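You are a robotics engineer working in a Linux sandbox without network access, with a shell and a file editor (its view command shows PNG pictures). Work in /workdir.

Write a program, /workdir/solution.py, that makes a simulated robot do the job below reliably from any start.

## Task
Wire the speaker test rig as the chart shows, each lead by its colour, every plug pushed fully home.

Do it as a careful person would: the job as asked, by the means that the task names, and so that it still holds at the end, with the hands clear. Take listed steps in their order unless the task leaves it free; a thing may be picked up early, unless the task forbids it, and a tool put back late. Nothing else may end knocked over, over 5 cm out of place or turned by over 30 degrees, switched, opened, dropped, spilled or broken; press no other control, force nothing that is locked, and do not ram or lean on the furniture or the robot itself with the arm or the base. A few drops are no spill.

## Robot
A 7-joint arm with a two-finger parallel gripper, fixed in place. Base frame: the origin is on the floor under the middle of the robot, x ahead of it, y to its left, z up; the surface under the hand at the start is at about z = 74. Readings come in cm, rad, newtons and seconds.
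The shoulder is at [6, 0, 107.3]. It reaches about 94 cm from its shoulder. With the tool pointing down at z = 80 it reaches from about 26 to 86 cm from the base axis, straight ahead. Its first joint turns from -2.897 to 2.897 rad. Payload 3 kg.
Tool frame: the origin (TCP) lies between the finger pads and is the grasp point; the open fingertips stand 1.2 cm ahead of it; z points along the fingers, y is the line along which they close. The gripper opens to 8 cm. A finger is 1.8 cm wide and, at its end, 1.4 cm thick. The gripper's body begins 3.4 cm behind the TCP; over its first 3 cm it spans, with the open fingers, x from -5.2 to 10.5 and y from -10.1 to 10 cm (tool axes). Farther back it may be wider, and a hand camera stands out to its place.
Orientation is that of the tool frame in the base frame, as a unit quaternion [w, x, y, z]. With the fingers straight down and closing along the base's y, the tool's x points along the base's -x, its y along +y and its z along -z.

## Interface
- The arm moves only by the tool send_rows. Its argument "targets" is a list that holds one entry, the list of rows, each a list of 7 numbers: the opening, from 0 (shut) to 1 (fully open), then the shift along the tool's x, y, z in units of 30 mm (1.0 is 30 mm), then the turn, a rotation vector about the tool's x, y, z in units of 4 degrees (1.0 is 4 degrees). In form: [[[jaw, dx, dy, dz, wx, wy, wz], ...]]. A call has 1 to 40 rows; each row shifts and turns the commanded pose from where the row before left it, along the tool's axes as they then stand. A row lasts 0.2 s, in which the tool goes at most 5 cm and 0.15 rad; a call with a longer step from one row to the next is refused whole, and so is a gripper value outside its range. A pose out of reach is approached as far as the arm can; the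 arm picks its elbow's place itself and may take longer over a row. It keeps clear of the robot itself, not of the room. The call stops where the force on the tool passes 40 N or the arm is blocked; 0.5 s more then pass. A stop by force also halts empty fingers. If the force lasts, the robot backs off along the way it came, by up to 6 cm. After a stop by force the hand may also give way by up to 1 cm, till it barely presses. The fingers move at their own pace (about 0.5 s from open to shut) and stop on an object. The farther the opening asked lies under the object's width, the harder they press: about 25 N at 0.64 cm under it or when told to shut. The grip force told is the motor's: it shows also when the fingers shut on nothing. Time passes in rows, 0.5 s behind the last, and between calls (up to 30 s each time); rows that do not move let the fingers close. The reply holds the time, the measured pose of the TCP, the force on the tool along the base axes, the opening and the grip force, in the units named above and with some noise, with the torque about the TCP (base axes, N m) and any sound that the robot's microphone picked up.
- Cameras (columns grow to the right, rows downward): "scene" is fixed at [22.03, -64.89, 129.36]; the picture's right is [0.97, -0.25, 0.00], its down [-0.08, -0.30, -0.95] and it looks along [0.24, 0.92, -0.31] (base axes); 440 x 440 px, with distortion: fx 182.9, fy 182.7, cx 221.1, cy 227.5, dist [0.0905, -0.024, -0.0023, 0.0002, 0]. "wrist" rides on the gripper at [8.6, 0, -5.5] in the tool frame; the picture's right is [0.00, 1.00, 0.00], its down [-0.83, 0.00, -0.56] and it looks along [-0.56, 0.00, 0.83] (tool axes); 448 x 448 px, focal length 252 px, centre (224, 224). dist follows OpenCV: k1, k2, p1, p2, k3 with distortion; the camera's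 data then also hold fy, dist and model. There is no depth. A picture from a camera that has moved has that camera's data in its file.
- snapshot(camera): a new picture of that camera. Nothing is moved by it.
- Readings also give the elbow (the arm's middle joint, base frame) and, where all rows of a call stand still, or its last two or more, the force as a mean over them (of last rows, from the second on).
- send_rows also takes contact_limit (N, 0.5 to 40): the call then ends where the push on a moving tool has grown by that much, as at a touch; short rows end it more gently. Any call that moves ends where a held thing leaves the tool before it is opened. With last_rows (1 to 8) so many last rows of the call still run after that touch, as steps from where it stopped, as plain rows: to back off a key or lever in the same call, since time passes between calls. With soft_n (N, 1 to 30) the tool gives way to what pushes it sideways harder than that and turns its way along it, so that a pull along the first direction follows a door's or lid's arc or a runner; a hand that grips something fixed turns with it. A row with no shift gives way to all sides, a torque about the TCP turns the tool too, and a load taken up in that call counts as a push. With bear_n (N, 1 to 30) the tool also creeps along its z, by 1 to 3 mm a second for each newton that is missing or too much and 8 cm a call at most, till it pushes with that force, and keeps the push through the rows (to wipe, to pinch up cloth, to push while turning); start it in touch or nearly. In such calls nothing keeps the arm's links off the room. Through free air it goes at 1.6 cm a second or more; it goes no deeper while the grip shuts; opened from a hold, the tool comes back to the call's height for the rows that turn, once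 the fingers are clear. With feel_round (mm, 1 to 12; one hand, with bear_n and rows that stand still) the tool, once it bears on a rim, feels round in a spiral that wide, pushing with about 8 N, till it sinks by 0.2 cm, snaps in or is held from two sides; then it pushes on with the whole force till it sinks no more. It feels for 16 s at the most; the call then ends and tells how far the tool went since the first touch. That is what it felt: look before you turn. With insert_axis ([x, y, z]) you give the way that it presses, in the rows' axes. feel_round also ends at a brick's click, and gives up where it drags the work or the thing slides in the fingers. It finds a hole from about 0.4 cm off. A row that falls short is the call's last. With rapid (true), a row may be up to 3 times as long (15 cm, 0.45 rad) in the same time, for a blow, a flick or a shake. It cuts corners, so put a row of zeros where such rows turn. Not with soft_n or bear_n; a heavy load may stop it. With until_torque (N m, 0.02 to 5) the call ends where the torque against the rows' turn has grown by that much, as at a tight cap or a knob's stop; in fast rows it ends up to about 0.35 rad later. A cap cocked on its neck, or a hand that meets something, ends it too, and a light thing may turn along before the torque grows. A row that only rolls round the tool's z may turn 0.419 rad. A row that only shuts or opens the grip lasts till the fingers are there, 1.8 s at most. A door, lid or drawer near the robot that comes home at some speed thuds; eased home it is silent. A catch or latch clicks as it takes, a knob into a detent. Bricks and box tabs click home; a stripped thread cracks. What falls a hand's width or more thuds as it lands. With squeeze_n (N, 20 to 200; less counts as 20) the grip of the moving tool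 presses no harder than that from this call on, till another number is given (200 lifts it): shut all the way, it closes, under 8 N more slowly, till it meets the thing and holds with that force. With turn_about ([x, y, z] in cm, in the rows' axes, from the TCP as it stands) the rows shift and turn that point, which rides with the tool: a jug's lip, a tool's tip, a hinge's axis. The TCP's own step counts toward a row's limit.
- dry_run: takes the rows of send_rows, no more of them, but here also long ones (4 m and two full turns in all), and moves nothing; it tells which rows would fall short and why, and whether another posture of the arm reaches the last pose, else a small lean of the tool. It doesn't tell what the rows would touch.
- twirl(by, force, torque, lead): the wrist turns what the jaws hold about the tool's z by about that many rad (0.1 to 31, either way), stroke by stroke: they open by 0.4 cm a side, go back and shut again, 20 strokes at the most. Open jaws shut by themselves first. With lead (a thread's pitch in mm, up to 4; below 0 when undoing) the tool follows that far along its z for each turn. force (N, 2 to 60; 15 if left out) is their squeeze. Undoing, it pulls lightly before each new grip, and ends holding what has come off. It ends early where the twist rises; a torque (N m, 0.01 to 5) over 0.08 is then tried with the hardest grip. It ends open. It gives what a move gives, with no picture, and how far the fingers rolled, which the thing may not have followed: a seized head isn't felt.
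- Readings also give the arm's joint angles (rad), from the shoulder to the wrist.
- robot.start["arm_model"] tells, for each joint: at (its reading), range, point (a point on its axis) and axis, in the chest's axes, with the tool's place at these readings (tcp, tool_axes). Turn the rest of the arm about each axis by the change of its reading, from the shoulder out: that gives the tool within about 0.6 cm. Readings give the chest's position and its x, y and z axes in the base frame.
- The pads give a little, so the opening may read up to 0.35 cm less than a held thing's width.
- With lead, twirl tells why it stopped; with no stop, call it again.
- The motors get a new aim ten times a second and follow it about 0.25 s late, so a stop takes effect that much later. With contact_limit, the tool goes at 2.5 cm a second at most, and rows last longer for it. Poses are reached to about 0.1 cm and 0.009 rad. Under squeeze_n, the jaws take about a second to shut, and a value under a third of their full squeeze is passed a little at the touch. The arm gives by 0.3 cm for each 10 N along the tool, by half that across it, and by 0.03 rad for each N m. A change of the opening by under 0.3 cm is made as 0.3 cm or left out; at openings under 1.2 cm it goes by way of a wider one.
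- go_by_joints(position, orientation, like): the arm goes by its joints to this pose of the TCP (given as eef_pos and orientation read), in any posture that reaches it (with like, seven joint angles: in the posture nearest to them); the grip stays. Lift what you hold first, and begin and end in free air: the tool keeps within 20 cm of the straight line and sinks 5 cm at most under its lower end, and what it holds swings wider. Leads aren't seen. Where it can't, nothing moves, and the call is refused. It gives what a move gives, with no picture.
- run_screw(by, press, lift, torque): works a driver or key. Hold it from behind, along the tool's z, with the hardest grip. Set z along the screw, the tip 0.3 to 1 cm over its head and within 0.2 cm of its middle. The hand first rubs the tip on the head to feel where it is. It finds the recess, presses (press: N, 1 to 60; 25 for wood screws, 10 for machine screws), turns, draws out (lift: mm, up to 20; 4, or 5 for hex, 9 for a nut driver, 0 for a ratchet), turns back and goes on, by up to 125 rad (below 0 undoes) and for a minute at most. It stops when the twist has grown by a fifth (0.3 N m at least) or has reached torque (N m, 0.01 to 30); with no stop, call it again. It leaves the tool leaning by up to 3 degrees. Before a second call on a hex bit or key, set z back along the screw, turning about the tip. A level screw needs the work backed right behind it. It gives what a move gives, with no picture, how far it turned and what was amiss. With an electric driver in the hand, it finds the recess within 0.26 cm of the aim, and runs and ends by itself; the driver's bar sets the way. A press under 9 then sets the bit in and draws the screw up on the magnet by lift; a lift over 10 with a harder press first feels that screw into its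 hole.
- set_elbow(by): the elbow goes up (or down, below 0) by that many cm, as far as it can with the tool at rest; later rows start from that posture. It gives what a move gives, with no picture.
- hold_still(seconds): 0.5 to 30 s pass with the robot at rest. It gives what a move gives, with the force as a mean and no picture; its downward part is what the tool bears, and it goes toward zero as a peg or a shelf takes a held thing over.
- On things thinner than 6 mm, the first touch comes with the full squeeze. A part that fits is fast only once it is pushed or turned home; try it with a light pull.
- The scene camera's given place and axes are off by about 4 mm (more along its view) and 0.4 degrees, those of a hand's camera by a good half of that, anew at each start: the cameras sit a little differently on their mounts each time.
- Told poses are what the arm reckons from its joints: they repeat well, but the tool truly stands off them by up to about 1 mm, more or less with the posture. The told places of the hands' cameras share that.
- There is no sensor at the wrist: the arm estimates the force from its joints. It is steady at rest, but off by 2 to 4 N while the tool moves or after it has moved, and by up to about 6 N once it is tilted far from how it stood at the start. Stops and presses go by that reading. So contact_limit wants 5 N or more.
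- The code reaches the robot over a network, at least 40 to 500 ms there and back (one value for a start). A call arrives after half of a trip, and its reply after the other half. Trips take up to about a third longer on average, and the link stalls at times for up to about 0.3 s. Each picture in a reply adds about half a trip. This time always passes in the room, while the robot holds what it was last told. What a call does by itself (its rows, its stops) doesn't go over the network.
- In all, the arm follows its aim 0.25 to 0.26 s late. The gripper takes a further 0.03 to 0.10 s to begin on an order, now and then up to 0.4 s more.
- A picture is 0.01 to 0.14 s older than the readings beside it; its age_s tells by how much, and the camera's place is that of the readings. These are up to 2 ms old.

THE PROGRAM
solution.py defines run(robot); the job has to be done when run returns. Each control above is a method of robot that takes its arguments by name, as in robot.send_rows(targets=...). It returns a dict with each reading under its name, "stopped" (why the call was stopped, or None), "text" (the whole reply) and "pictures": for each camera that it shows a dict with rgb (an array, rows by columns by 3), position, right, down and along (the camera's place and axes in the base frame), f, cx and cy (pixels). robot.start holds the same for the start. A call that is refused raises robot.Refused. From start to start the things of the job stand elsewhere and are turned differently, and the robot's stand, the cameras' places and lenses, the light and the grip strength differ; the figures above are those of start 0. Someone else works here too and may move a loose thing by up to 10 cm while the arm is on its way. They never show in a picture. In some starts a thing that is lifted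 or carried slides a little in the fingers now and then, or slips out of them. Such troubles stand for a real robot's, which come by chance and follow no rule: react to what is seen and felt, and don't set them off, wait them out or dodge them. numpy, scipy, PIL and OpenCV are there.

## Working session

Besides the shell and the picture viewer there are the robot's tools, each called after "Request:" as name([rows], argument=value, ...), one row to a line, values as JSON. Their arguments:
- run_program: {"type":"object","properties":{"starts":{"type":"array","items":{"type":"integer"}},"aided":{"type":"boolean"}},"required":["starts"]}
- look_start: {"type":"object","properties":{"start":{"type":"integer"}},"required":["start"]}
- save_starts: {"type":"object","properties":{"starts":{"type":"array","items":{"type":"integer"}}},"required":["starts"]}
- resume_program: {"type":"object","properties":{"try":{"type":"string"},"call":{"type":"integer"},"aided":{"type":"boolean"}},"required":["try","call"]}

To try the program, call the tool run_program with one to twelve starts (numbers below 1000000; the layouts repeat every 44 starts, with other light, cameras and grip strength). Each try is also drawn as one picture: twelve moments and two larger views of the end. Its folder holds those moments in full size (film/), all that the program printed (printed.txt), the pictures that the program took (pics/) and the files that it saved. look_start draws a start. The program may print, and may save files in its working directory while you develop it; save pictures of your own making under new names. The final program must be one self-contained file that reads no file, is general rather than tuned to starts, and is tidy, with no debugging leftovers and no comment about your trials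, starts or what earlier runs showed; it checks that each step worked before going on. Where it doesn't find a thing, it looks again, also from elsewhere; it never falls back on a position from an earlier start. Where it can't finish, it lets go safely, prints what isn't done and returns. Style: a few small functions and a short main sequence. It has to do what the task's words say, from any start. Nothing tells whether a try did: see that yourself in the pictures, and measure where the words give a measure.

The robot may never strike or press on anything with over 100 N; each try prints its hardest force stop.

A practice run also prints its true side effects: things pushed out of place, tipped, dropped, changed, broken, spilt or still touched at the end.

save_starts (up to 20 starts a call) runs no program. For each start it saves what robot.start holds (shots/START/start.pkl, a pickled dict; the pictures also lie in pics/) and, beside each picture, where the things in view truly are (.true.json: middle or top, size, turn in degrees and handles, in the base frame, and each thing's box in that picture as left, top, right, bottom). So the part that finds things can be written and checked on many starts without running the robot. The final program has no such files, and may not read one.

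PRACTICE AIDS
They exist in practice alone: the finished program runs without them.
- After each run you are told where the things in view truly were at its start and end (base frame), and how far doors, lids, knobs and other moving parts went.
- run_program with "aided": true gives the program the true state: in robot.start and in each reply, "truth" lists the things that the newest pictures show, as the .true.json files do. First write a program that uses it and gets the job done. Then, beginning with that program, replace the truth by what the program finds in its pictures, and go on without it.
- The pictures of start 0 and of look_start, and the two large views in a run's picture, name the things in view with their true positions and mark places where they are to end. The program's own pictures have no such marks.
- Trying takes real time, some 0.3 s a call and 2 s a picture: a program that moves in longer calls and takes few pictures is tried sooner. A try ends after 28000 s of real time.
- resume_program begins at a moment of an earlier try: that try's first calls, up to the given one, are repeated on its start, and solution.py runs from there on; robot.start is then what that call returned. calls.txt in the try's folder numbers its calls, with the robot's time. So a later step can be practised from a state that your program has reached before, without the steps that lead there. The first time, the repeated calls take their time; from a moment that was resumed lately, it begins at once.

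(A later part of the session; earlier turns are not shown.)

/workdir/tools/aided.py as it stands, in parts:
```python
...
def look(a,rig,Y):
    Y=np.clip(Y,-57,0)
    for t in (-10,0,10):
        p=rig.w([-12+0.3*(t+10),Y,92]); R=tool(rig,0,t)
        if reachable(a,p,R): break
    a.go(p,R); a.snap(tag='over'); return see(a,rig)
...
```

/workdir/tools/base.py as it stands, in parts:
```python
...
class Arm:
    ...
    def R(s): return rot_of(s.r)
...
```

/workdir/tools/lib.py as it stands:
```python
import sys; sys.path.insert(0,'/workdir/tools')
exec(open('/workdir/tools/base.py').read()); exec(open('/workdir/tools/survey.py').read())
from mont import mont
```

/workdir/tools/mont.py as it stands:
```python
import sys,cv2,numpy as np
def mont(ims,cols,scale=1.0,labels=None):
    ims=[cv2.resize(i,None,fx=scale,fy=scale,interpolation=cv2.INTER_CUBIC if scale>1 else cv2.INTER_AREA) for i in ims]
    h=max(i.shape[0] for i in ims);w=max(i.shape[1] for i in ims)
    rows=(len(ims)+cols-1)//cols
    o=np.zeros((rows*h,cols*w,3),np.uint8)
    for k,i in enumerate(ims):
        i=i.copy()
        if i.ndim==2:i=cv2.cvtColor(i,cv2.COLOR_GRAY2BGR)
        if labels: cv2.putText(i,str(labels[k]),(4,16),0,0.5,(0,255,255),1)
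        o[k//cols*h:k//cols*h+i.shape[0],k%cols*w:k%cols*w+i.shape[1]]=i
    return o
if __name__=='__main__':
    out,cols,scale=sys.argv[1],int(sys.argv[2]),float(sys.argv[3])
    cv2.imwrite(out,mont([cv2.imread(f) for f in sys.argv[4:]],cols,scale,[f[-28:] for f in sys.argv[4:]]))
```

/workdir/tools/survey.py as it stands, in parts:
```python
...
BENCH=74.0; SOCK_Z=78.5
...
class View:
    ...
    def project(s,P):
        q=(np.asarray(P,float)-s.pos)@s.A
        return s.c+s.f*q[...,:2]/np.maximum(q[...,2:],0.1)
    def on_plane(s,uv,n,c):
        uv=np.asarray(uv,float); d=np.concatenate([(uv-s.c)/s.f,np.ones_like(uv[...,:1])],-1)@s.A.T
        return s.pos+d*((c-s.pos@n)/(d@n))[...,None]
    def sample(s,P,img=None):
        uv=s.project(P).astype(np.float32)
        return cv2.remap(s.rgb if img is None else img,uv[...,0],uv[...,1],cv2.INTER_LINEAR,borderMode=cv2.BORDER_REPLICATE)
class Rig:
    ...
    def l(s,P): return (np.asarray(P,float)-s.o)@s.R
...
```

View /workdir/v/ov9.png

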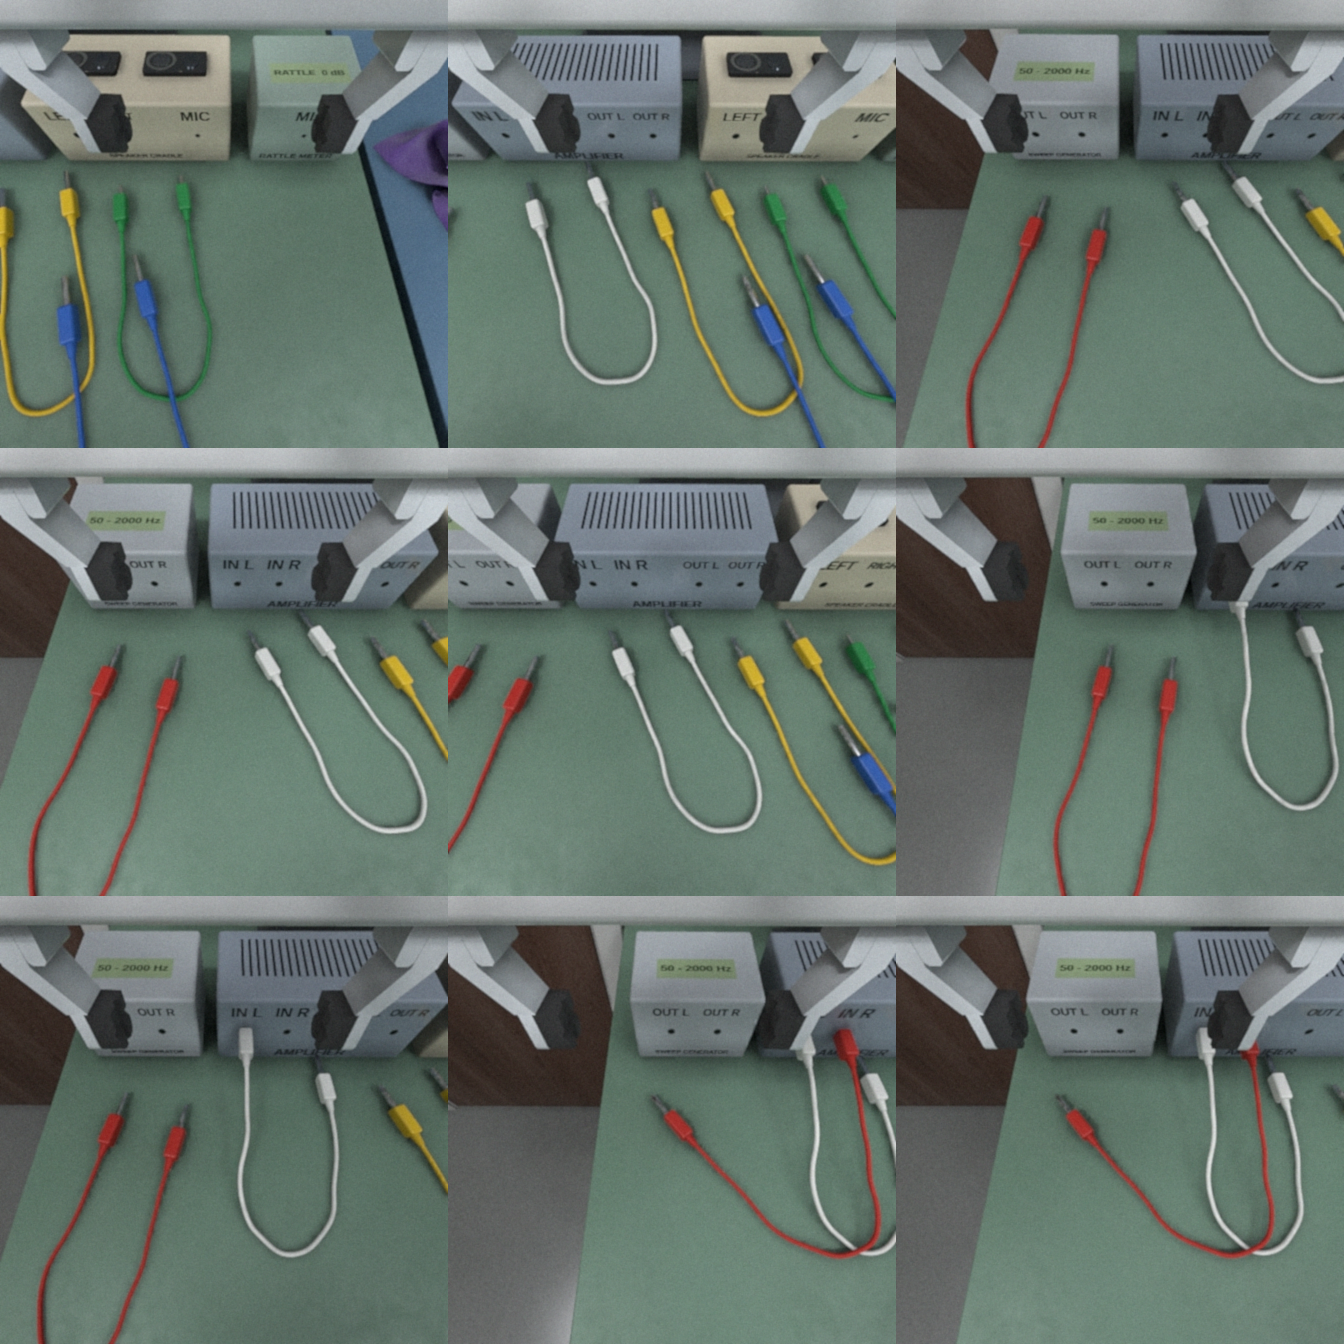

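View /workdir/v/ov31.png

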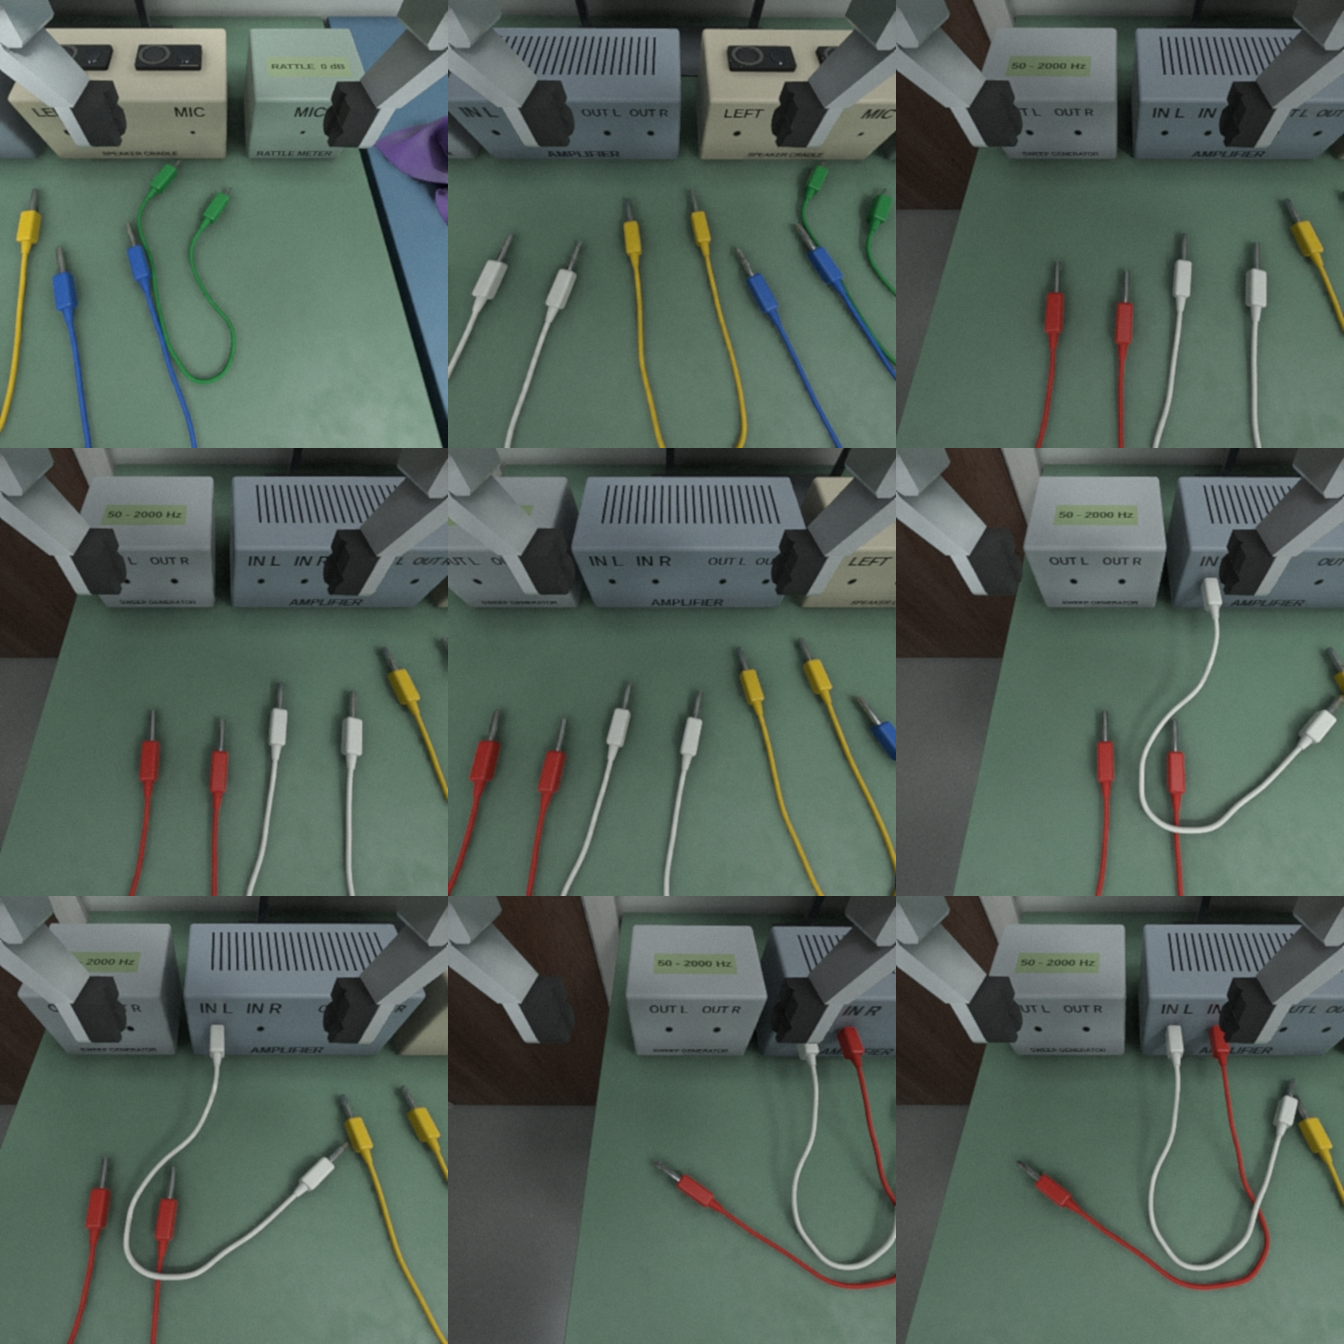

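```bash
cd /workdir && cat > /tmp/c.py <<'E'
exec(open('tools/lib.py').read())
import json
res={}
ims=[]
for st in range(48):
    S=pickle.load(open(f'shots/{st}/start.pkl','rb')); pic=S['pictures']['wrist']; v=View(pic)
    T=json.load(open(f'shots/{st}/pics/000_wrist.true.json'))['things']
    ims.append(pic['rgb'][::-1,::-1,::-1])
    bs=[]
    row=[]
    for t in T:
        if 'plug' not in t['name']: continue
        c=t['name'].split()[0]; h=np.radians(t['yaw']+90); e=np.array([np.cos(h),np.sin(h),0]); n=np.array([-e[1],e[0],0])
        L=t['size'][2]; pin=L-4.6
        b=np.array(t['centre'])+e*(L/2-pin-1.6)
        uv=v.project(b)
        if not(10<uv[0]<438 and 10<uv[1]<280): continue
        P=b+np.linspace(-0.8,0.8,5)[None,:,None]*e+[0,0,0.3]
        col=v.sample(P)[0].mean(0)
        B=np.concatenate([v.sample(P+n*s*2.8-[0,0,1])[0] for s in (1,-1)]); bg=np.median(B,0)
        res.setdefault(c,[]).append((st,*col,*bg))
for c,r in res.items():
    r=np.array(r); d=np.log(r[:,1:4]+6)-np.log(r[:,4:]+6)
    ch=np.stack([d[:,0]-d[:,1],d[:,2]-d[:,1],d.mean(1)],1)
    print(c,len(r),'rgb',np.percentile(r[:,1:4],[3,50,97],axis=0).round().tolist(),'\n   bg',np.percentile(r[:,4:],[3,50,97],axis=0).round().tolist(),'\n   r-g,b-g,lum',np.percentile(ch,[3,50,97],axis=0).round(2).tolist())
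cv2.imwrite('v/all.png',mont(ims,8,0.42,list(range(48))))
E
python3 /tmp/c.py
```

```text
white 70 rgb [[152.0, 147.0, 142.0], [180.0, 182.0, 174.0], [216.0, 220.0, 217.0]] 
   bg [[70.0, 81.0, 52.0], [84.0, 105.0, 88.0], [116.0, 132.0, 117.0]] 
   r-g,b-g,lum [[-0.04, 0.1, 0.52], [0.2, 0.11, 0.64], [0.22, 0.52, 0.77]]
blue 65 rgb [[28.0, 55.0, 101.0], [42.0, 77.0, 135.0], [56.0, 96.0, 169.0]] 
   bg [[69.0, 85.0, 71.0], [81.0, 102.0, 86.0], [98.0, 126.0, 117.0]] 
   r-g,b-g,lum [[-0.44, 0.55, -0.51], [-0.32, 0.68, -0.14], [-0.17, 0.73, -0.03]]
yellow 79 rgb [[123.0, 104.0, 22.0], [168.0, 142.0, 39.0], [208.0, 180.0, 55.0]] 
   bg [[62.0, 75.0, 63.0], [82.0, 102.0, 86.0], [115.0, 133.0, 117.0]] 
   r-g,b-g,lum [[0.28, -1.26, -0.32], [0.37, -1.08, 0.11], [0.39, -0.88, 0.32]]
red 56 rgb [[115.0, 32.0, 28.0], [151.0, 46.0, 41.0], [178.0, 65.0, 59.0]] 
   bg [[68.0, 77.0, 68.0], [86.0, 105.0, 91.0], [110.0, 129.0, 118.0]] 
   r-g,b-g,lum [[1.01, -0.01, -0.44], [1.3, 0.03, -0.32], [1.39, 0.07, -0.14]]
green 32 rgb [[27.0, 74.0, 40.0], [41.0, 105.0, 58.0], [54.0, 124.0, 73.0]] 
   bg [[67.0, 83.0, 72.0], [81.0, 102.0, 86.0], [95.0, 119.0, 100.0]] 
   r-g,b-g,lum [[-0.7, -0.41, -0.64], [-0.62, -0.38, -0.3], [-0.51, -0.32, -0.24]]
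```

View /workdir/v/all.png

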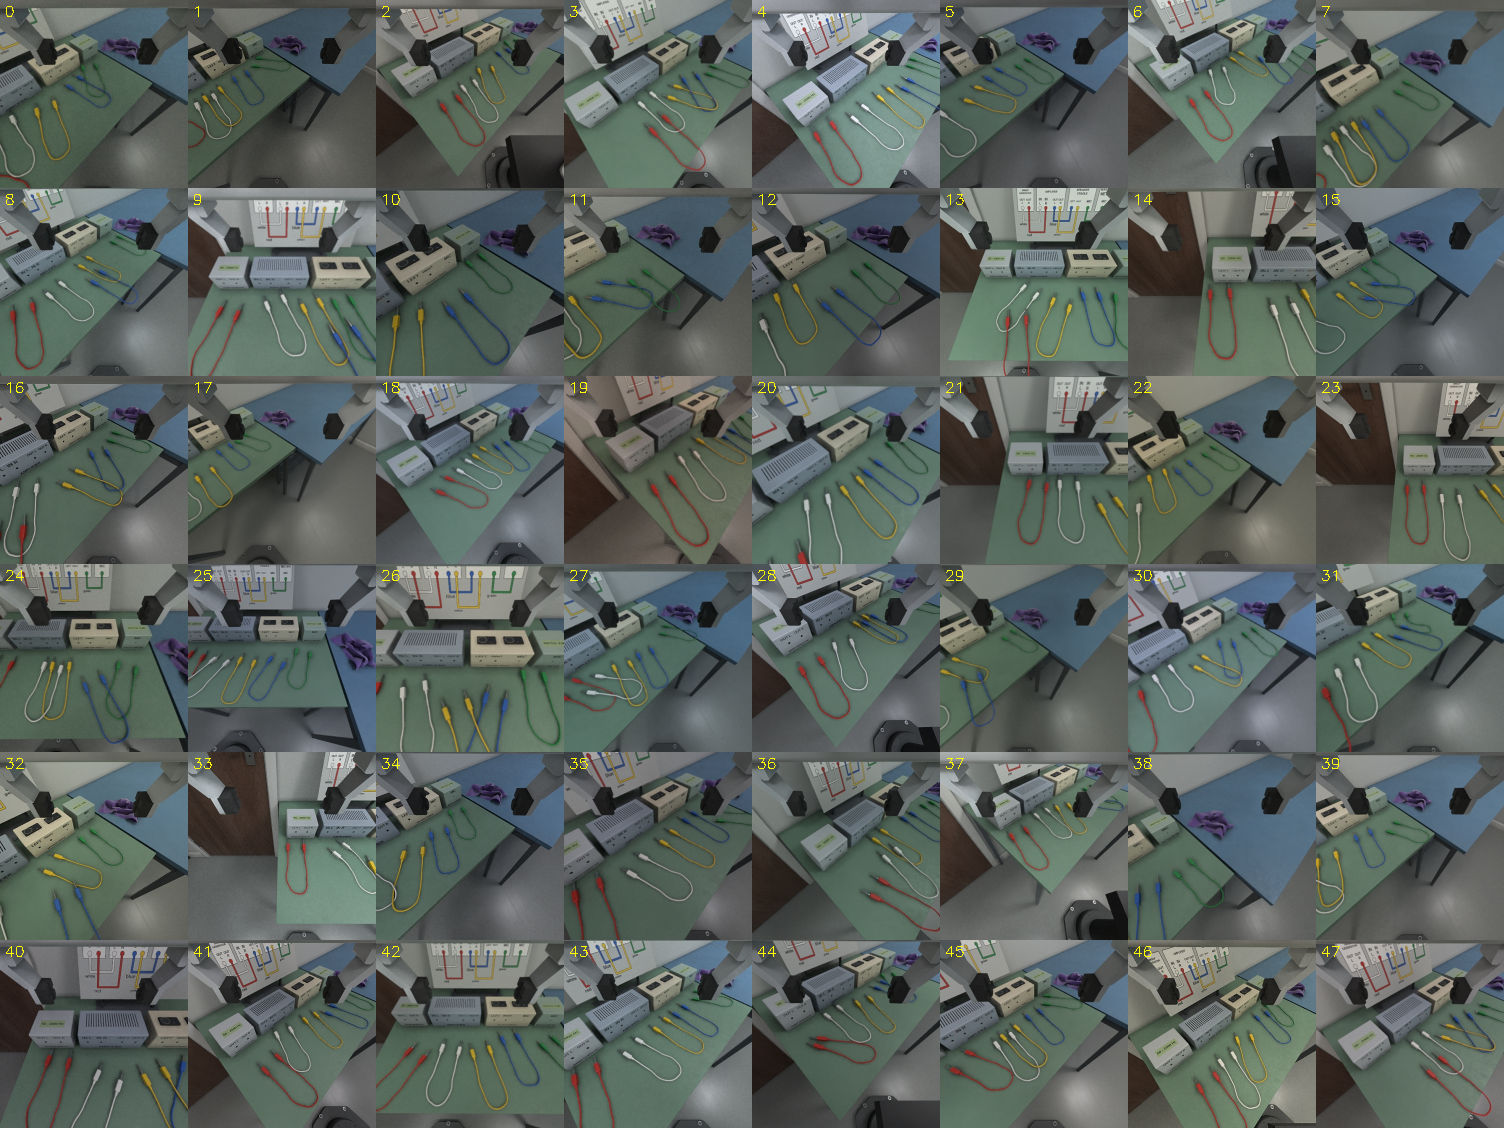

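```bash
cd /workdir && cat > /tmp/m.py <<'E'
exec(open('tools/lib.py').read())
L=pickle.load(open(f'runs/010_start31/log.pkl','rb'))
ims=[];lab=[]
k=0
groups=[]
for e in L:
    if e['tag']=='above': groups.append([])
    if groups and e['tag'] in('around','shut','lift','pre','near','pushed'): groups[-1].append(e)
for g in [groups[i] for i in (0,1,4,6,9)]:
    for e in g:
        im=e['pic']['rgb'][235:395,164:284][::-1,::-1,::-1]
        im=np.clip((im/255.)**0.7*255,0,255).astype(np.uint8)
        ims.append(im); lab.append(e['tag'])
cv2.imwrite('v/a.png',mont(ims,6,2.0,lab))
E
python3 /tmp/m.py
```

```text
(no output)
```

View /workdir/v/a.png

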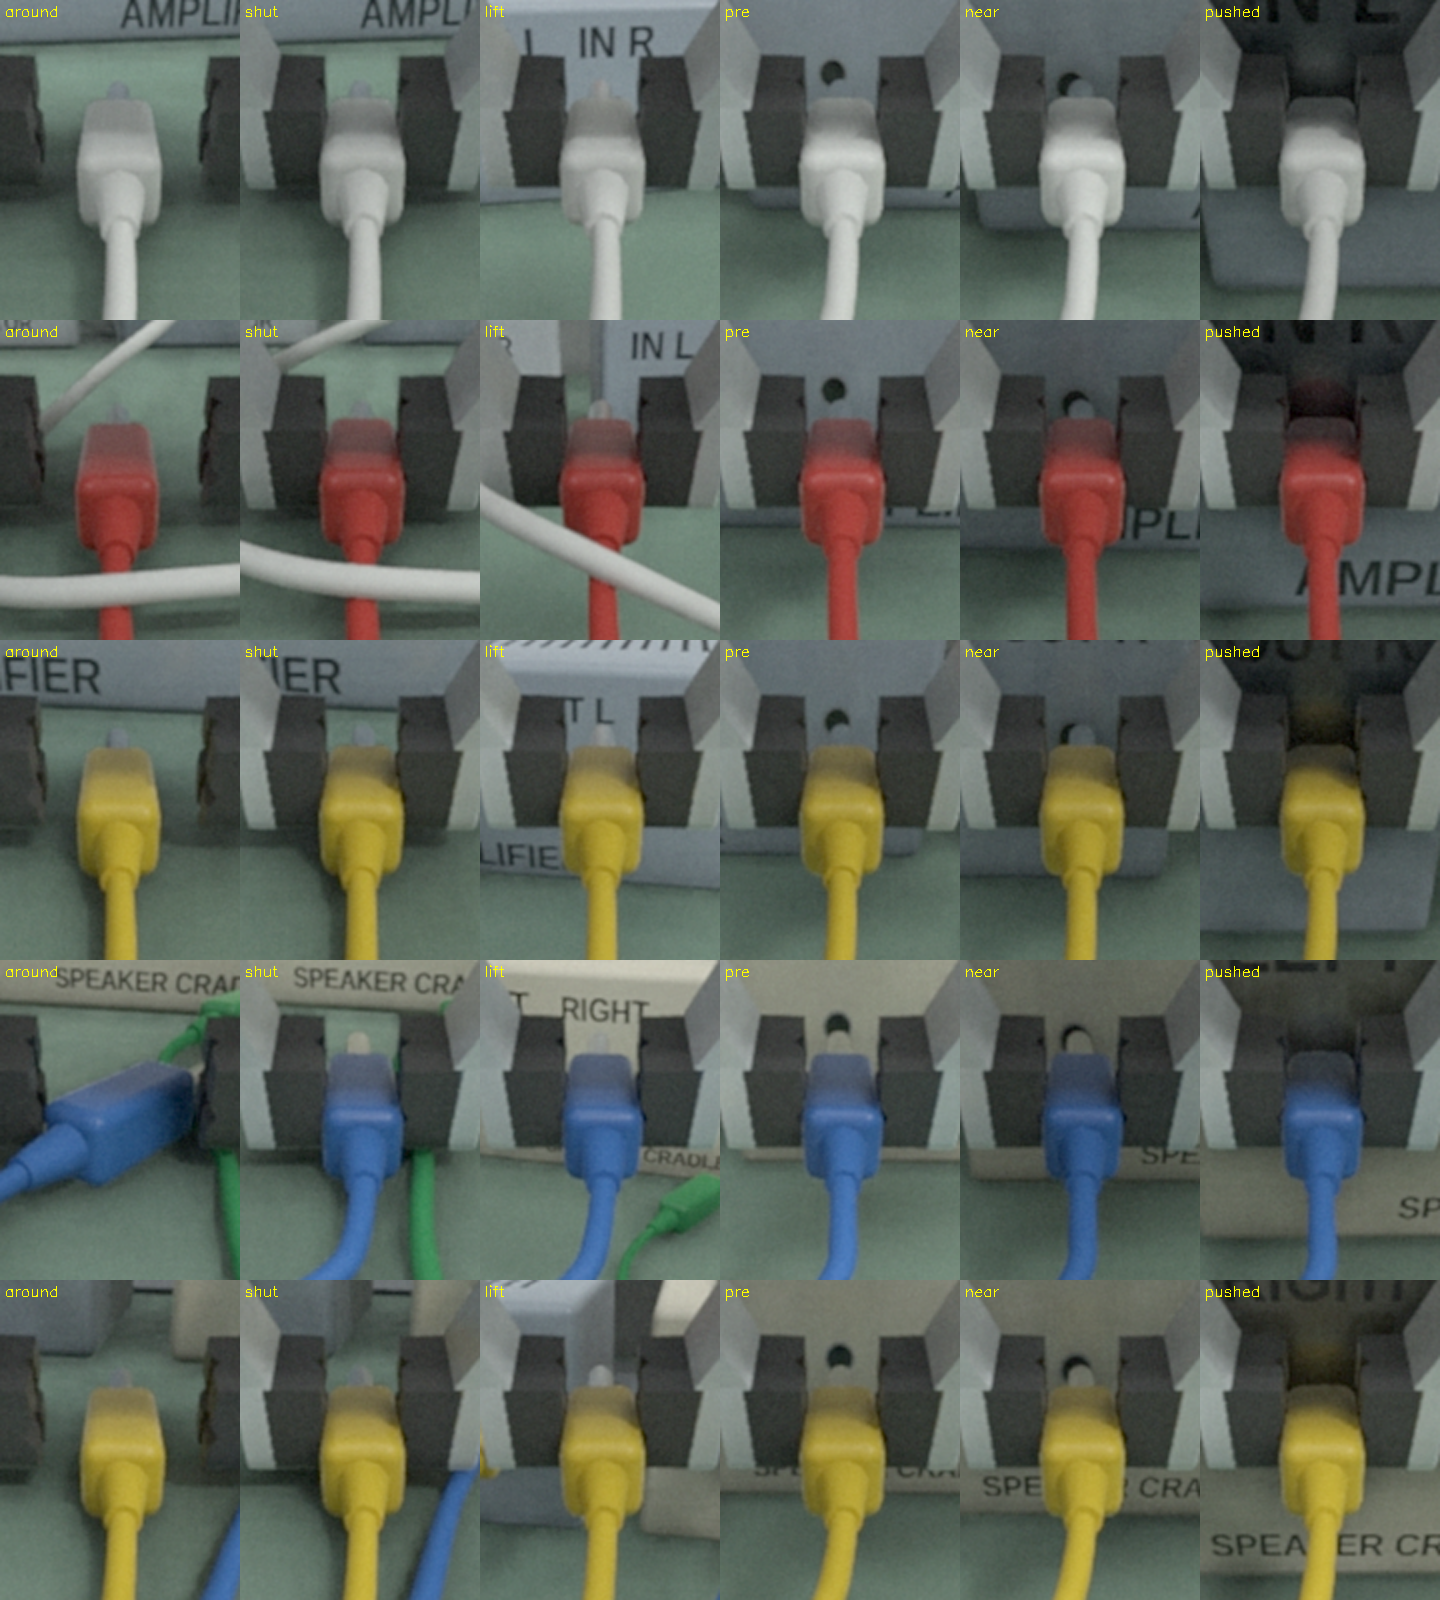

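```bash
cd /workdir && cat > tools/vis.py <<'E'
HUE={'white':(0.2,0.11),'red':(1.3,0.03),'blue':(-0.32,0.68),'yellow':(0.37,-1.08),'green':(-0.62,-0.38)}
PIN={c:3.0 for c in HUE}; PIN['green']=1.4
UP=np.array([0,0,1.])
def ramp(x,a,b): return np.clip((x-a)/(b-a),0,1)
class Look(View):
    def __init__(s,pic,fix,rig):
        super().__init__(pic,fix); s.pos=rig.l(s.pos); s.A=rig.R.T@s.A
        uv=np.stack(np.meshgrid(np.arange(448.),np.arange(448.)),-1); G=s.on_plane(uv,UP,BENCH)
        s.mat=(G[...,0]>-33)&(G[...,0]<0)&(G[...,1]>-71)&(G[...,1]<8.5)&(uv[...,1]<285)
        s.lg=np.log(cv2.GaussianBlur(s.rgb.astype(np.float32),(0,0),0.7)+6)
        d=s.lg-np.median(s.lg[s.mat],0)
        ch=d[...,[0,2]]-d[...,1:2]; s.ch=ch
        lum=d[...,0]*0.5+d[...,2]*0.5; s.lum=lum
        s.tint={}
        for c,h in HUE.items():
            h=np.array(h); k=ch@h/(h@h); off=np.abs(ch@[-h[1],h[0]])/(h@h)
            if c=='white':
                local=cv2.resize(cv2.medianBlur(np.clip(lum[::4,::4]*60+128,0,255).astype(np.uint8),21),(448,448)).astype(np.float32)/60-128/60
                t=ramp(k,0.3,0.7)*ramp(k,2.0,1.5)*ramp(off,0.8,0.5)*ramp(lum-local,0.1,0.4)
            else: t=ramp(k-1.2*off,0.25,0.6)
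            s.tint[c]=t.astype(np.float32)
E
cat >> tools/lib.py <<'E'
exec(open('/workdir/tools/vis.py').read())
def load(run):
    L=pickle.load(open(f'/workdir/runs/{run}/log.pkl','rb')); e=[e for e in L if e['tag']=='rig'][0]
    return L,Rig(*e['rig']),e['fix']
BGR={'white':(255,255,255),'red':(0,0,255),'blue':(255,80,0),'yellow':(0,230,255),'green':(0,200,0)}
def paint(v): return np.clip(sum(v.tint[c][...,None]*np.array(BGR[c]) for c in HUE),0,255).astype(np.uint8)
E
cat > /tmp/m.py <<'E'
exec(open('tools/lib.py').read())
ims=[]
for run,idx in (('010_start31',[('over',0),('over',8),('above',0),('shut',0),('pre',0),('left',0)]),('010_start9',[('over',1),('above',4),('shut',4)])):
    L,rig,fix=load(run)
    for tag,k in idx:
        e=[e for e in L if e['tag']==tag][k]; v=Look(e['pic'],fix,rig)
        ims+=[v.rgb[::-1,::-1,::-1],paint(v)[::-1,::-1]]
cv2.imwrite('v/a.png',mont(ims,6,0.6))
E
python3 /tmp/m.py
```

```text
(no output)
```

View /workdir/v/a.png

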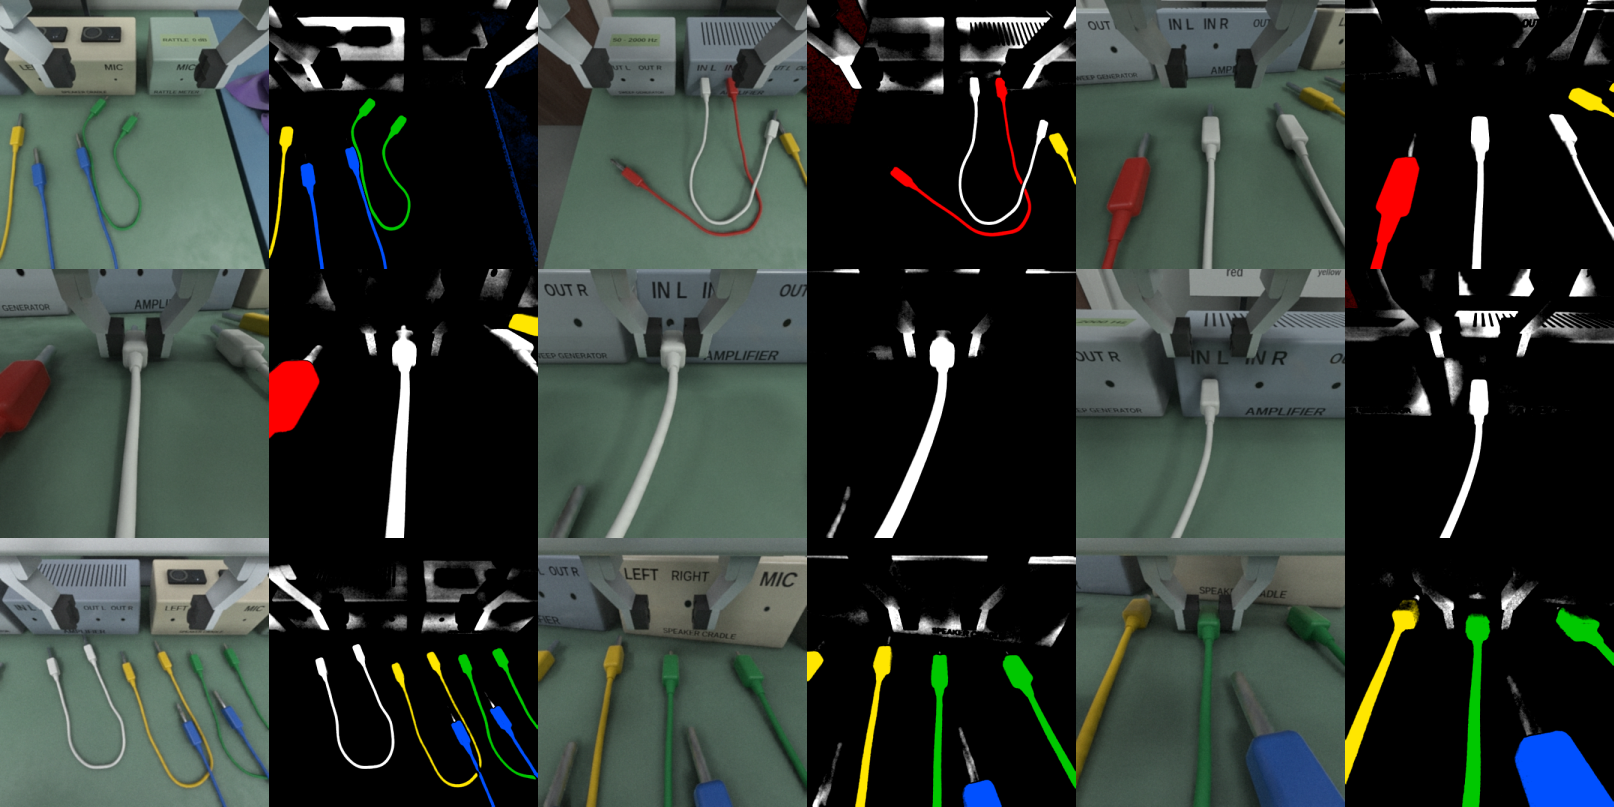

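```bash
cd /workdir && cat >> tools/vis.py <<'E'
def frame(h,pitch=0.0,roll=0.0): return Rot.from_euler('ZYX',[h,-pitch,roll],degrees=True).as_matrix()
CORNERS=np.array([(x,y,z) for x in(-1.4,1.4) for y in(-.5,.5) for z in(-.5,.5)]); ROUND=0.2
def pick(img,uv):
    uv=uv.astype(np.float32); flat=uv.reshape(-1,uv.shape[-2],2)
    return cv2.remap(img,flat[...,0],flat[...,1],cv2.INTER_LINEAR).reshape(uv.shape[:-1]+img.shape[2:])
def outline(look,pose):
    """Points of the inner box that lie on the body's outline, with outward picture normals."""
    uv=look.project(CORNERS@frame(*pose[3:]).T+pose[:3]); hull=cv2.convexHull(uv.astype(np.float32),returnPoints=False)[:,0]
    pts=[];nor=[]
    for i,j in zip(hull,np.roll(hull,-1)):
        d=uv[j]-uv[i]; L=np.hypot(*d); n=np.array([d[1],-d[0]])/L; n*=np.sign(n@(uv[i]-uv.mean(0)))
        k=int(min(12,round(L/2.5)))
        for t in (np.arange(k)+.5)/max(k,1): pts.append(CORNERS[i]+t*(CORNERS[j]-CORNERS[i])); nor.append(n)
    return np.array(pts),np.array(nor)
def rim(look,pose,pts,nor):
    P=pts@frame(*pose[3:]).T+pose[:3]
    return look.project(P)+nor*(ROUND*look.f/np.linalg.norm(P-look.pos,axis=1))[:,None]
def edges(look,colour,pose,reach):
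    pts,nor=outline(look,pose); at=rim(look,pose,pts,nor)
    s=np.arange(-reach-2,reach+2.1,0.5); uv=at[:,None]+s[None,:,None]*nor[:,None]
    col=pick(look.feat,uv); t=pick(look.tint[colour],uv)
    g=np.linalg.norm(col[:,6:-2]-col[:,2:-6],axis=2); s=s[4:-4]
    sc=g*(0.15+np.maximum(t[:,:-8]-t[:,8:],0))*(1-t[:,8:]*0.8)*np.exp(-0.5*(s/reach)**2)
    k=sc.argmax(1); i=np.arange(len(k)); near=np.abs(np.arange(len(s))-k[:,None])<=3
    w=np.maximum(g-0.6*(g*near).max(1,keepdims=True),0)*near+1e-9
    off=(w*s).sum(1)/w.sum(1)
    inside=(at>3).all(1)&(at<444).all(1)
    return pts,nor,at+off[:,None]*nor,ramp(sc[i,k],0.01,0.1)*inside
def fit_body(looks,colour,pose,slack,reaches=(7,5,3,2),prior=None):
    pose=np.array(pose,float); prior=pose.copy() if prior is None else prior
    for reach in reaches:
        found=[edges(l,colour,pose,reach) for l in looks]; w=np.concatenate([f[3] for f in found])
        def gaps(q): return np.concatenate([((rim(l,q,p,n)-e)*n).sum(1) for l,(p,n,e,_) in zip(looks,found)])
        r=gaps(pose); step=np.diag([.01,.01,.01,.2,.2,.2])
        for _ in range(3):
            J=np.stack([(gaps(pose+d)-r)/d.sum() for d in step],1); W=w/(1+(r/(0.35*reach))**2)**2
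            pose-=np.linalg.solve(J.T@(W[:,None]*J)+np.diag(slack**-2.),J.T@(W*r)+(pose-prior)*slack**-2.)
            r=gaps(pose)
    return pose,float(np.mean(w*np.exp(-(r/1.0)**2)))
BENCH_GRID=np.stack(np.meshgrid(np.arange(-36,0,.15),np.arange(-73,11,.15),[74.7],indexing='ij'),-1)[:,:,0]
MARKS=np.array([(x,y,0,w) for x,y,w in [(x,y,1/12) for x in(-1.2,-.4,.4,1.2) for y in(-.45,0,.45)]+[(x,0,.5/4) for x in(-2.1,-2.6,-3.1,-3.6)]+[(x,0,-.7/3) for x in(2.7,3.1,3.5)]+[(x,y,-.6/8) for x in(-3,-1,1,2.6) for y in(-1.5,1.5)]])
def spot(look,colour):
    t=look.tint[colour]*look.free; m=pick(t,look.project(BENCH_GRID))*(((BENCH_GRID-look.pos)@look.A[:,2])>2)
    core=cv2.GaussianBlur(cv2.erode(m.astype(np.float32),cv2.getStructuringElement(cv2.MORPH_ELLIPSE,(7,7))),(0,0),4)
    out=[]; heads=np.arange(-180,180,10.); shift=np.array([(x,y,0) for x in np.arange(-.9,1,.3) for y in np.arange(-.9,1,.3)])
    marks=np.stack([MARKS[:,:3]@frame(h).T for h in heads])
    for c in BENCH_GRID[(core==cv2.dilate(core,np.ones((13,13))))&(core>0.12)]:
        sc=pick(t,look.project(c+shift[:,None,None]+marks))@MARKS[:,3]; i,j=np.unravel_index(sc.argmax(),sc.shape)
        if sc[i,j]>0.85: out.append((sc[i,j],np.array([*(c+shift[i]),heads[j],0,0])))
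    return out
LOOSE=np.array([2,2,.3,30,6,12.])
def find_plugs(looks,colour):
    found=[]
    for sc,pose in sorted([c for l in looks for c in spot(l,colour)],key=lambda c:-c[0]):
        if any(np.linalg.norm(pose[:2]-f[0][:2])<1.2 for f in found): continue
        seen=[l for l in looks if l.sees(pose[:3])]
        if not seen: continue
        pose,q=fit_body(seen,colour,pose,LOOSE)
        if all(np.linalg.norm(pose[:2]-f[0][:2])>1.2 for f in found): found.append((pose,q,sc,len(seen)))
    return found
E
python3 - <<'E'
import re
s=open('/workdir/tools/vis.py').read()
s=s.replace("""        s.tint={}
""","""        s.tint={}; s.feat=np.dstack([ch,0.6*lum]).astype(np.float32)
        s.free=((G[...,0]<0)&(G[...,1]>-73)&(G[...,1]<10)&((uv[...,1]<283)|(np.abs(uv[...,0]-224)<75)&(uv[...,1]<420))).astype(np.float32)
""")
s=s.replace("def frame(","""    def sees(s,P):
        u,v=s.project(P); return 12<u<436 and 12<v<420 and s.free[int(v),int(u)]>0
def frame(""")
open('/workdir/tools/vis.py','w').write(s)
E
cat >> tools/lib.py <<'E'
def truths(e,rig):
    out=[]
    for t in e['truth'] or []:
        if 'plug' in t['name']:
            c=t['name'].split()[0]; h=(t['yaw']+90-rig.yaw+180)%360-180; m=rig.l(t['centre'])
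            out.append((c,m+frame(h)[:,0]*(t['size'][2]/2-PIN[c]-1.6),h,t['tilt']))
    return out
E
cat > /tmp/d.py <<'E'
exec(open('tools/lib.py').read())
for run in ('010_start31','010_start9'):
    L,rig,fix=load(run); E=[];Q=[];t0=time.time();n=0
    for a,b in zip(L,L[1:]):
        if a['tag']==b['tag']=='over':
            looks=[Look(e['pic'],fix,rig) for e in(a,b)]; n+=1
            T=truths(b,rig); T+=[t for t in truths(a,rig) if not any(t[0]==u[0] and np.linalg.norm(t[1]-u[1])<1 for u in T)]
            for c in HUE:
                F=find_plugs(looks,c); used=set()
                for t in [t for t in T if t[0]==c and t[1][2]<77.5]:
                    k=[i for i,f in enumerate(F) if np.linalg.norm(f[0][:2]-t[1][:2])<1.2]
                    if not k:
                        if any(l.sees(t[1]) for l in looks): print('miss',n,c,t[1].round(1),[l.project(t[1]).round() for l in looks])
                        continue
                    f=F[k[0]]; used.add(k[0]); e=[*(f[0][:3]-t[1]),(f[0][3]-t[2]+180)%360-180,f[0][4],f[0][5],f[1],f[2]]; E.append(e)
                    if abs(e[3])>5 or np.abs(e[:3]).max()>0.4 or f[1]<0.5 or t[3]<88: print('bad',n,c,np.round(e,2),f[3],t[3])
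                for i,f in enumerate(F):
                    if i not in used: print('false',n,c,f[0].round(1),np.round(f[1:],2))
    E=np.array(E); print(run,len(E),(time.time()-t0)/n); print(np.percentile(E,[0,5,50,95,100],axis=0).round(2))
E
python3 /tmp/d.py
```

```text
bad 3 white [ -0.03  -0.4   -0.07   0.36  -0.55 -20.44   0.56   1.49] 2 90
bad 6 white [  0.03  -0.47  -0.07   0.62  -1.01 -21.86   0.75   1.5 ] 1 90
false 8 green [ -5.2 -47.1  74.7 138.9  -0.4   1.2] [0.4  1.26 1.  ]
bad 12 yellow [ 1.17  0.25 -0.34  1.19  1.07  2.26  0.38  1.23] 2 90
010_start31 64 0.20433851877848308
[[-2.700e-01 -4.700e-01 -3.500e-01 -2.350e+00 -2.240e+00 -2.931e+01
   3.800e-01  1.010e+00]
 [-1.700e-01 -3.100e-01 -2.500e-01 -1.300e+00 -1.190e+00 -1.382e+01
   5.900e-01  1.430e+00]
 [-4.000e-02 -1.600e-01 -1.000e-02  2.300e-01 -1.900e-01 -3.490e+00
   8.100e-01  1.500e+00]
 [ 5.000e-02  2.000e-02  1.800e-01  1.540e+00  1.240e+00  3.970e+00
   8.600e-01  1.500e+00]
 [ 1.170e+00  2.500e-01  3.900e-01  2.000e+00  1.630e+00  9.590e+00
   8.700e-01  1.500e+00]]
bad 11 blue [-0.13  0.04 -0.09  2.29  2.39  4.98  0.69  1.22] 2 85
bad 12 blue [-0.28  0.19  0.05 -2.53 -0.1  -5.2   0.73  1.13] 2 84
bad 13 green [-0.13  0.32 -0.1   4.15 -3.45 12.42  0.74  1.5 ] 2 77
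bad 14 green [-0.09  0.09 -0.6   3.11 -0.96  8.65  0.57  1.5 ] 2 73
010_start9 66 0.20014611312321254
[[-3.200e-01 -9.000e-02 -6.000e-01 -2.530e+00 -3.450e+00 -1.625e+01
   5.700e-01  1.130e+00]
 [-2.800e-01  2.000e-02 -9.000e-02 -1.200e+00 -1.560e+00 -1.321e+01
   6.600e-01  1.400e+00]
 [-1.700e-01  1.200e-01  3.000e-02  2.000e-02 -5.000e-02  3.000e-01
   8.200e-01  1.500e+00]
 [-8.000e-02  2.400e-01  2.000e-01  1.720e+00  1.090e+00  1.180e+01
   8.500e-01  1.500e+00]
 [ 1.000e-02  3.200e-01  2.200e-01  4.150e+00  2.390e+00  1.433e+01
   8.600e-01  1.500e+00]]
```

```bash
cd /workdir && cat > /tmp/h.py <<'E'
exec(open('tools/lib.py').read())
np.set_printoptions(suppress=True,linewidth=200)
def draw(v,pose,z=4,col=(255,0,255),box=(164,235,284,395)):
    im=np.clip((v.rgb[box[1]:box[3],box[0]:box[2],::-1]/255.)**0.7*255,0,255).astype(np.uint8); im=cv2.resize(im,None,fx=z,fy=z,interpolation=cv2.INTER_CUBIC)
    p,n=outline(v,pose)
    for q in rim(v,pose,p,n): cv2.circle(im,tuple(((q-box[:2]+.5)*z).astype(int)),1,col,-1)
    return im[::-1,::-1]
ims=[];lab=[]
for run in ('010_start31','010_start9'):
    L,rig,fix=load(run); R={}
    for e in L:
        if e['tag'] not in('above','shut','lift','pre','near','pushed'): continue
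        v=Look(e['pic'],fix,rig); tcp=rig.l(e['r']['eef_pos'])
        if e['tag']=='above': tcp=tcp-[0,0,4.5]
        c,m,h,tilt=min(truths(e,rig),key=lambda t:np.linalg.norm(t[1]-tcp))
        if np.linalg.norm(m-tcp)>3: continue
        init=np.array([*(m+[0.15,0.05,0.1]),h,3,0])
        pose,q=fit_body([v],c,init,np.array([.4,.4,.3,3,8,3.]))
        tip=pose[:3]+frame(*pose[3:])[:,0]*(1.6+PIN[c]); tt=m+frame(h)[:,0]*(1.6+PIN[c])
        row=[*(frame(h).T@(pose[:3]-m)),pose[3]-h,pose[4],pose[5],q,*(frame(h).T@(tip-tt))[1:]]
        R.setdefault(e['tag'],[]).append((c,tilt,row))
        if e['tag']=='pre': ims.append(draw(v,pose,2)); lab.append(c)
    for tag in('shut','pre','pushed'):
        print(run,tag)
        for c,t,row in R[tag]: print('  %-7s'%c,t,np.round(row,2))
cv2.imwrite('v/a.png',mont(ims,7,1,lab))
E
python3 /tmp/h.py
```

```text
010_start31 shut
  white   90 [-0.48 -0.16  0.33 -0.01 -3.47  0.46  0.5  -0.16  0.05]
  red     90 [-0.51 -0.16  0.22 -0.21 -1.81 -0.08  0.61 -0.18  0.08]
  red     90 [-0.34 -0.1   0.18  0.62 -0.75  0.96  0.65 -0.05  0.12]
  white   90 [-0.26 -0.13  0.18 -0.08  0.74  0.3   0.7  -0.14  0.24]
  yellow  91 [-0.46 -0.2   0.26  0.58 -1.46  1.15  0.54 -0.16  0.14]
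  blue    90 [-0.35 -0.17  0.17 -0.08 -0.83  1.01  0.46 -0.18  0.1 ]
  blue    92 [-0.47 -0.12  0.17  0.38  0.54  1.29  0.48 -0.08  0.22]
  green   90 [ 0.58 -0.07 -0.02  2.42  2.9  -0.4   0.49  0.05  0.13]
  green   90 [-0.45 -0.21  0.36 -0.89  5.07  0.33  0.41 -0.26  0.62]
  yellow  90 [-0.46 -0.13  0.28  0.01 -1.51  0.51  0.54 -0.13  0.16]
010_start31 pre
  white   90 [-0.48 -0.15  0.21 -0.09 -0.78  0.63  0.53 -0.15  0.15]
  red     90 [-0.27 -0.14  0.2   0.86 -0.69  0.22  0.63 -0.07  0.14]
  red     90 [-0.22 -0.15  0.09  0.04 -1.34 -0.19  0.6  -0.15 -0.01]
  white   93 [-0.3  -0.19  0.14  0.32 -0.06 -0.17  0.51 -0.17  0.14]
  yellow  91 [ 0.   -0.23  0.04  0.41  0.94 -0.17  0.54 -0.2   0.12]
  blue    90 [-0.13 -0.16  0.21  0.81  9.33 -0.67  0.52 -0.1   0.96]
  blue    92 [-0.13 -0.18  0.07 -0.07  1.61  0.    0.43 -0.19  0.2 ]
  green   90 [-0.08 -0.12  0.1   1.96  2.06 -0.49  0.45 -0.02  0.21]
  green   90 [-0.03 -0.2   0.11  0.1  -0.13 -0.18  0.45 -0.2   0.11]
  yellow  90 [-0.1  -0.23  0.08  0.63 -0.11 -0.35  0.52 -0.18  0.07]
010_start31 pushed
  white   90 [-0.43 -0.17  0.25  0.92 -1.36  0.26  0.6  -0.09  0.15]
  red     90 [-0.31 -0.19  0.23 -0.69 -1.18  0.34  0.56 -0.25  0.13]
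  red     90 [-0.37 -0.19  0.2  -0.68 -0.69  0.29  0.52 -0.24  0.14]
  white   90 [-0.33 -0.17  0.1  -0.43  3.15  0.15  0.54 -0.2   0.35]
  yellow  90 [-0.04 -0.23  0.1   0.92  0.76 -0.14  0.57 -0.16  0.16]
  blue    90 [-0.14 -0.19  0.11  0.74  0.85 -0.19  0.57 -0.13  0.17]
  blue    91 [-0.15 -0.19  0.16  0.57  1.91 -0.11  0.51 -0.15  0.31]
  green   90 [ 0.22 -0.16  0.06  2.89  4.25 -1.85  0.52 -0.01  0.28]
  green   89 [-0.04 -0.16  0.12  0.97 -0.09 -0.24  0.57 -0.11  0.12]
  yellow  90 [-0.06 -0.21  0.1   1.47  0.49 -0.54  0.56 -0.09  0.14]
010_start9 shut
  white   90 [-0.39  0.11  0.21 -0.39 -0.97 -0.14  0.47  0.08  0.13]
  red     90 [-0.53  0.1   0.16  0.35 -1.7  -0.42  0.62  0.12  0.02]
  red     90 [-0.38  0.15  0.17  0.16 -1.77  0.03  0.65  0.16  0.03]
  white   90 [-0.53  0.17  0.2  -0.51  0.92  0.19  0.54  0.12  0.27]
  green   90 [-0.5   0.15  0.35 -0.65  8.63  0.35  0.38  0.12  0.8 ]
  yellow  91 [-0.4   0.18  0.17  0.01 -0.56 -0.09  0.44  0.18  0.12]
  blue    89 [-0.25  0.16  0.1  -1.14 -0.23  0.35  0.54  0.07  0.08]
  yellow  90 [-0.45  0.1   0.15 -0.18 -1.46  0.44  0.41  0.09  0.03]
  blue    91 [-0.16  0.08  0.12 -5.02 -2.53 -1.33  0.28 -0.32 -0.08]
  green   77 [ 0.29 -0.15  0.11  1.18  3.66 -0.03  0.29 -0.08  0.3 ]
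  green   73 [0.39 0.19 0.1  1.53 2.61 0.02 0.43 0.27 0.23]
010_start9 pre
  white   90 [-0.54  0.13  0.16 -0.15 -0.98 -0.07  0.46  0.12  0.08]
  red     90 [-0.5   0.1   0.18 -0.14 -1.93  1.01  0.66  0.09  0.03]
  red     90 [-0.44  0.09  0.15 -0.12 -1.49  0.34  0.66  0.08  0.03]
  white   90 [-0.6   0.08  0.15  0.36 -1.81 -0.01  0.49  0.11  0.  ]
  green   90 [-0.4   0.09  0.14 -2.46  0.01 -4.57  0.6  -0.04  0.14]
  yellow  91 [-0.26  0.12  0.09  1.16  0.46 -0.47  0.5   0.21  0.12]
  blue    89 [-0.47  0.07  0.35 -0.18  8.61  0.12  0.43  0.06  1.04]
  yellow  90 [-0.29  0.17  0.27  0.83 12.33 -0.5   0.48  0.24  1.25]
  blue    91 [-0.21 -0.01  0.33 -6.43  5.94  0.17  0.18 -0.52  0.81]
  green   77 [-0.37  0.13  0.39  0.23 -3.47 -1.89  0.52  0.14  0.21]
  green   73 [-0.38  0.14  0.41 -0.14 -5.42 -2.61  0.55  0.13  0.13]
010_start9 pushed
  white   90 [-0.47  0.11  0.17 -0.82 -0.33 -0.26  0.53  0.04  0.15]
  red     91 [-0.34  0.17  0.11  1.72  0.56  0.1   0.52  0.31  0.16]
  red     90 [-0.15  0.15  0.05 -0.11  0.8  -0.21  0.53  0.14  0.12]
  white   90 [-0.46  0.12  0.15 -1.13  0.81  0.07  0.58  0.03  0.21]
  green   90 [ 0.04  0.1  -0.03  0.3   2.3   0.06  0.49  0.12  0.09]
  yellow  90 [-0.3   0.15  0.12  1.02  0.28  0.21  0.55  0.23  0.14]
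  blue    89 [-0.29  0.08  0.19 -1.57  1.62  0.23  0.54 -0.05  0.32]
  yellow  90 [-0.17  0.14  0.13 -0.37  4.4   0.36  0.44  0.11  0.48]
  blue    91 [-0.11  0.18  0.1  -5.14 -0.25  0.31  0.26 -0.23  0.08]
  green   76 [-0.19  0.16  0.36  0.87 -0.55 -1.77  0.4   0.21  0.34]
```

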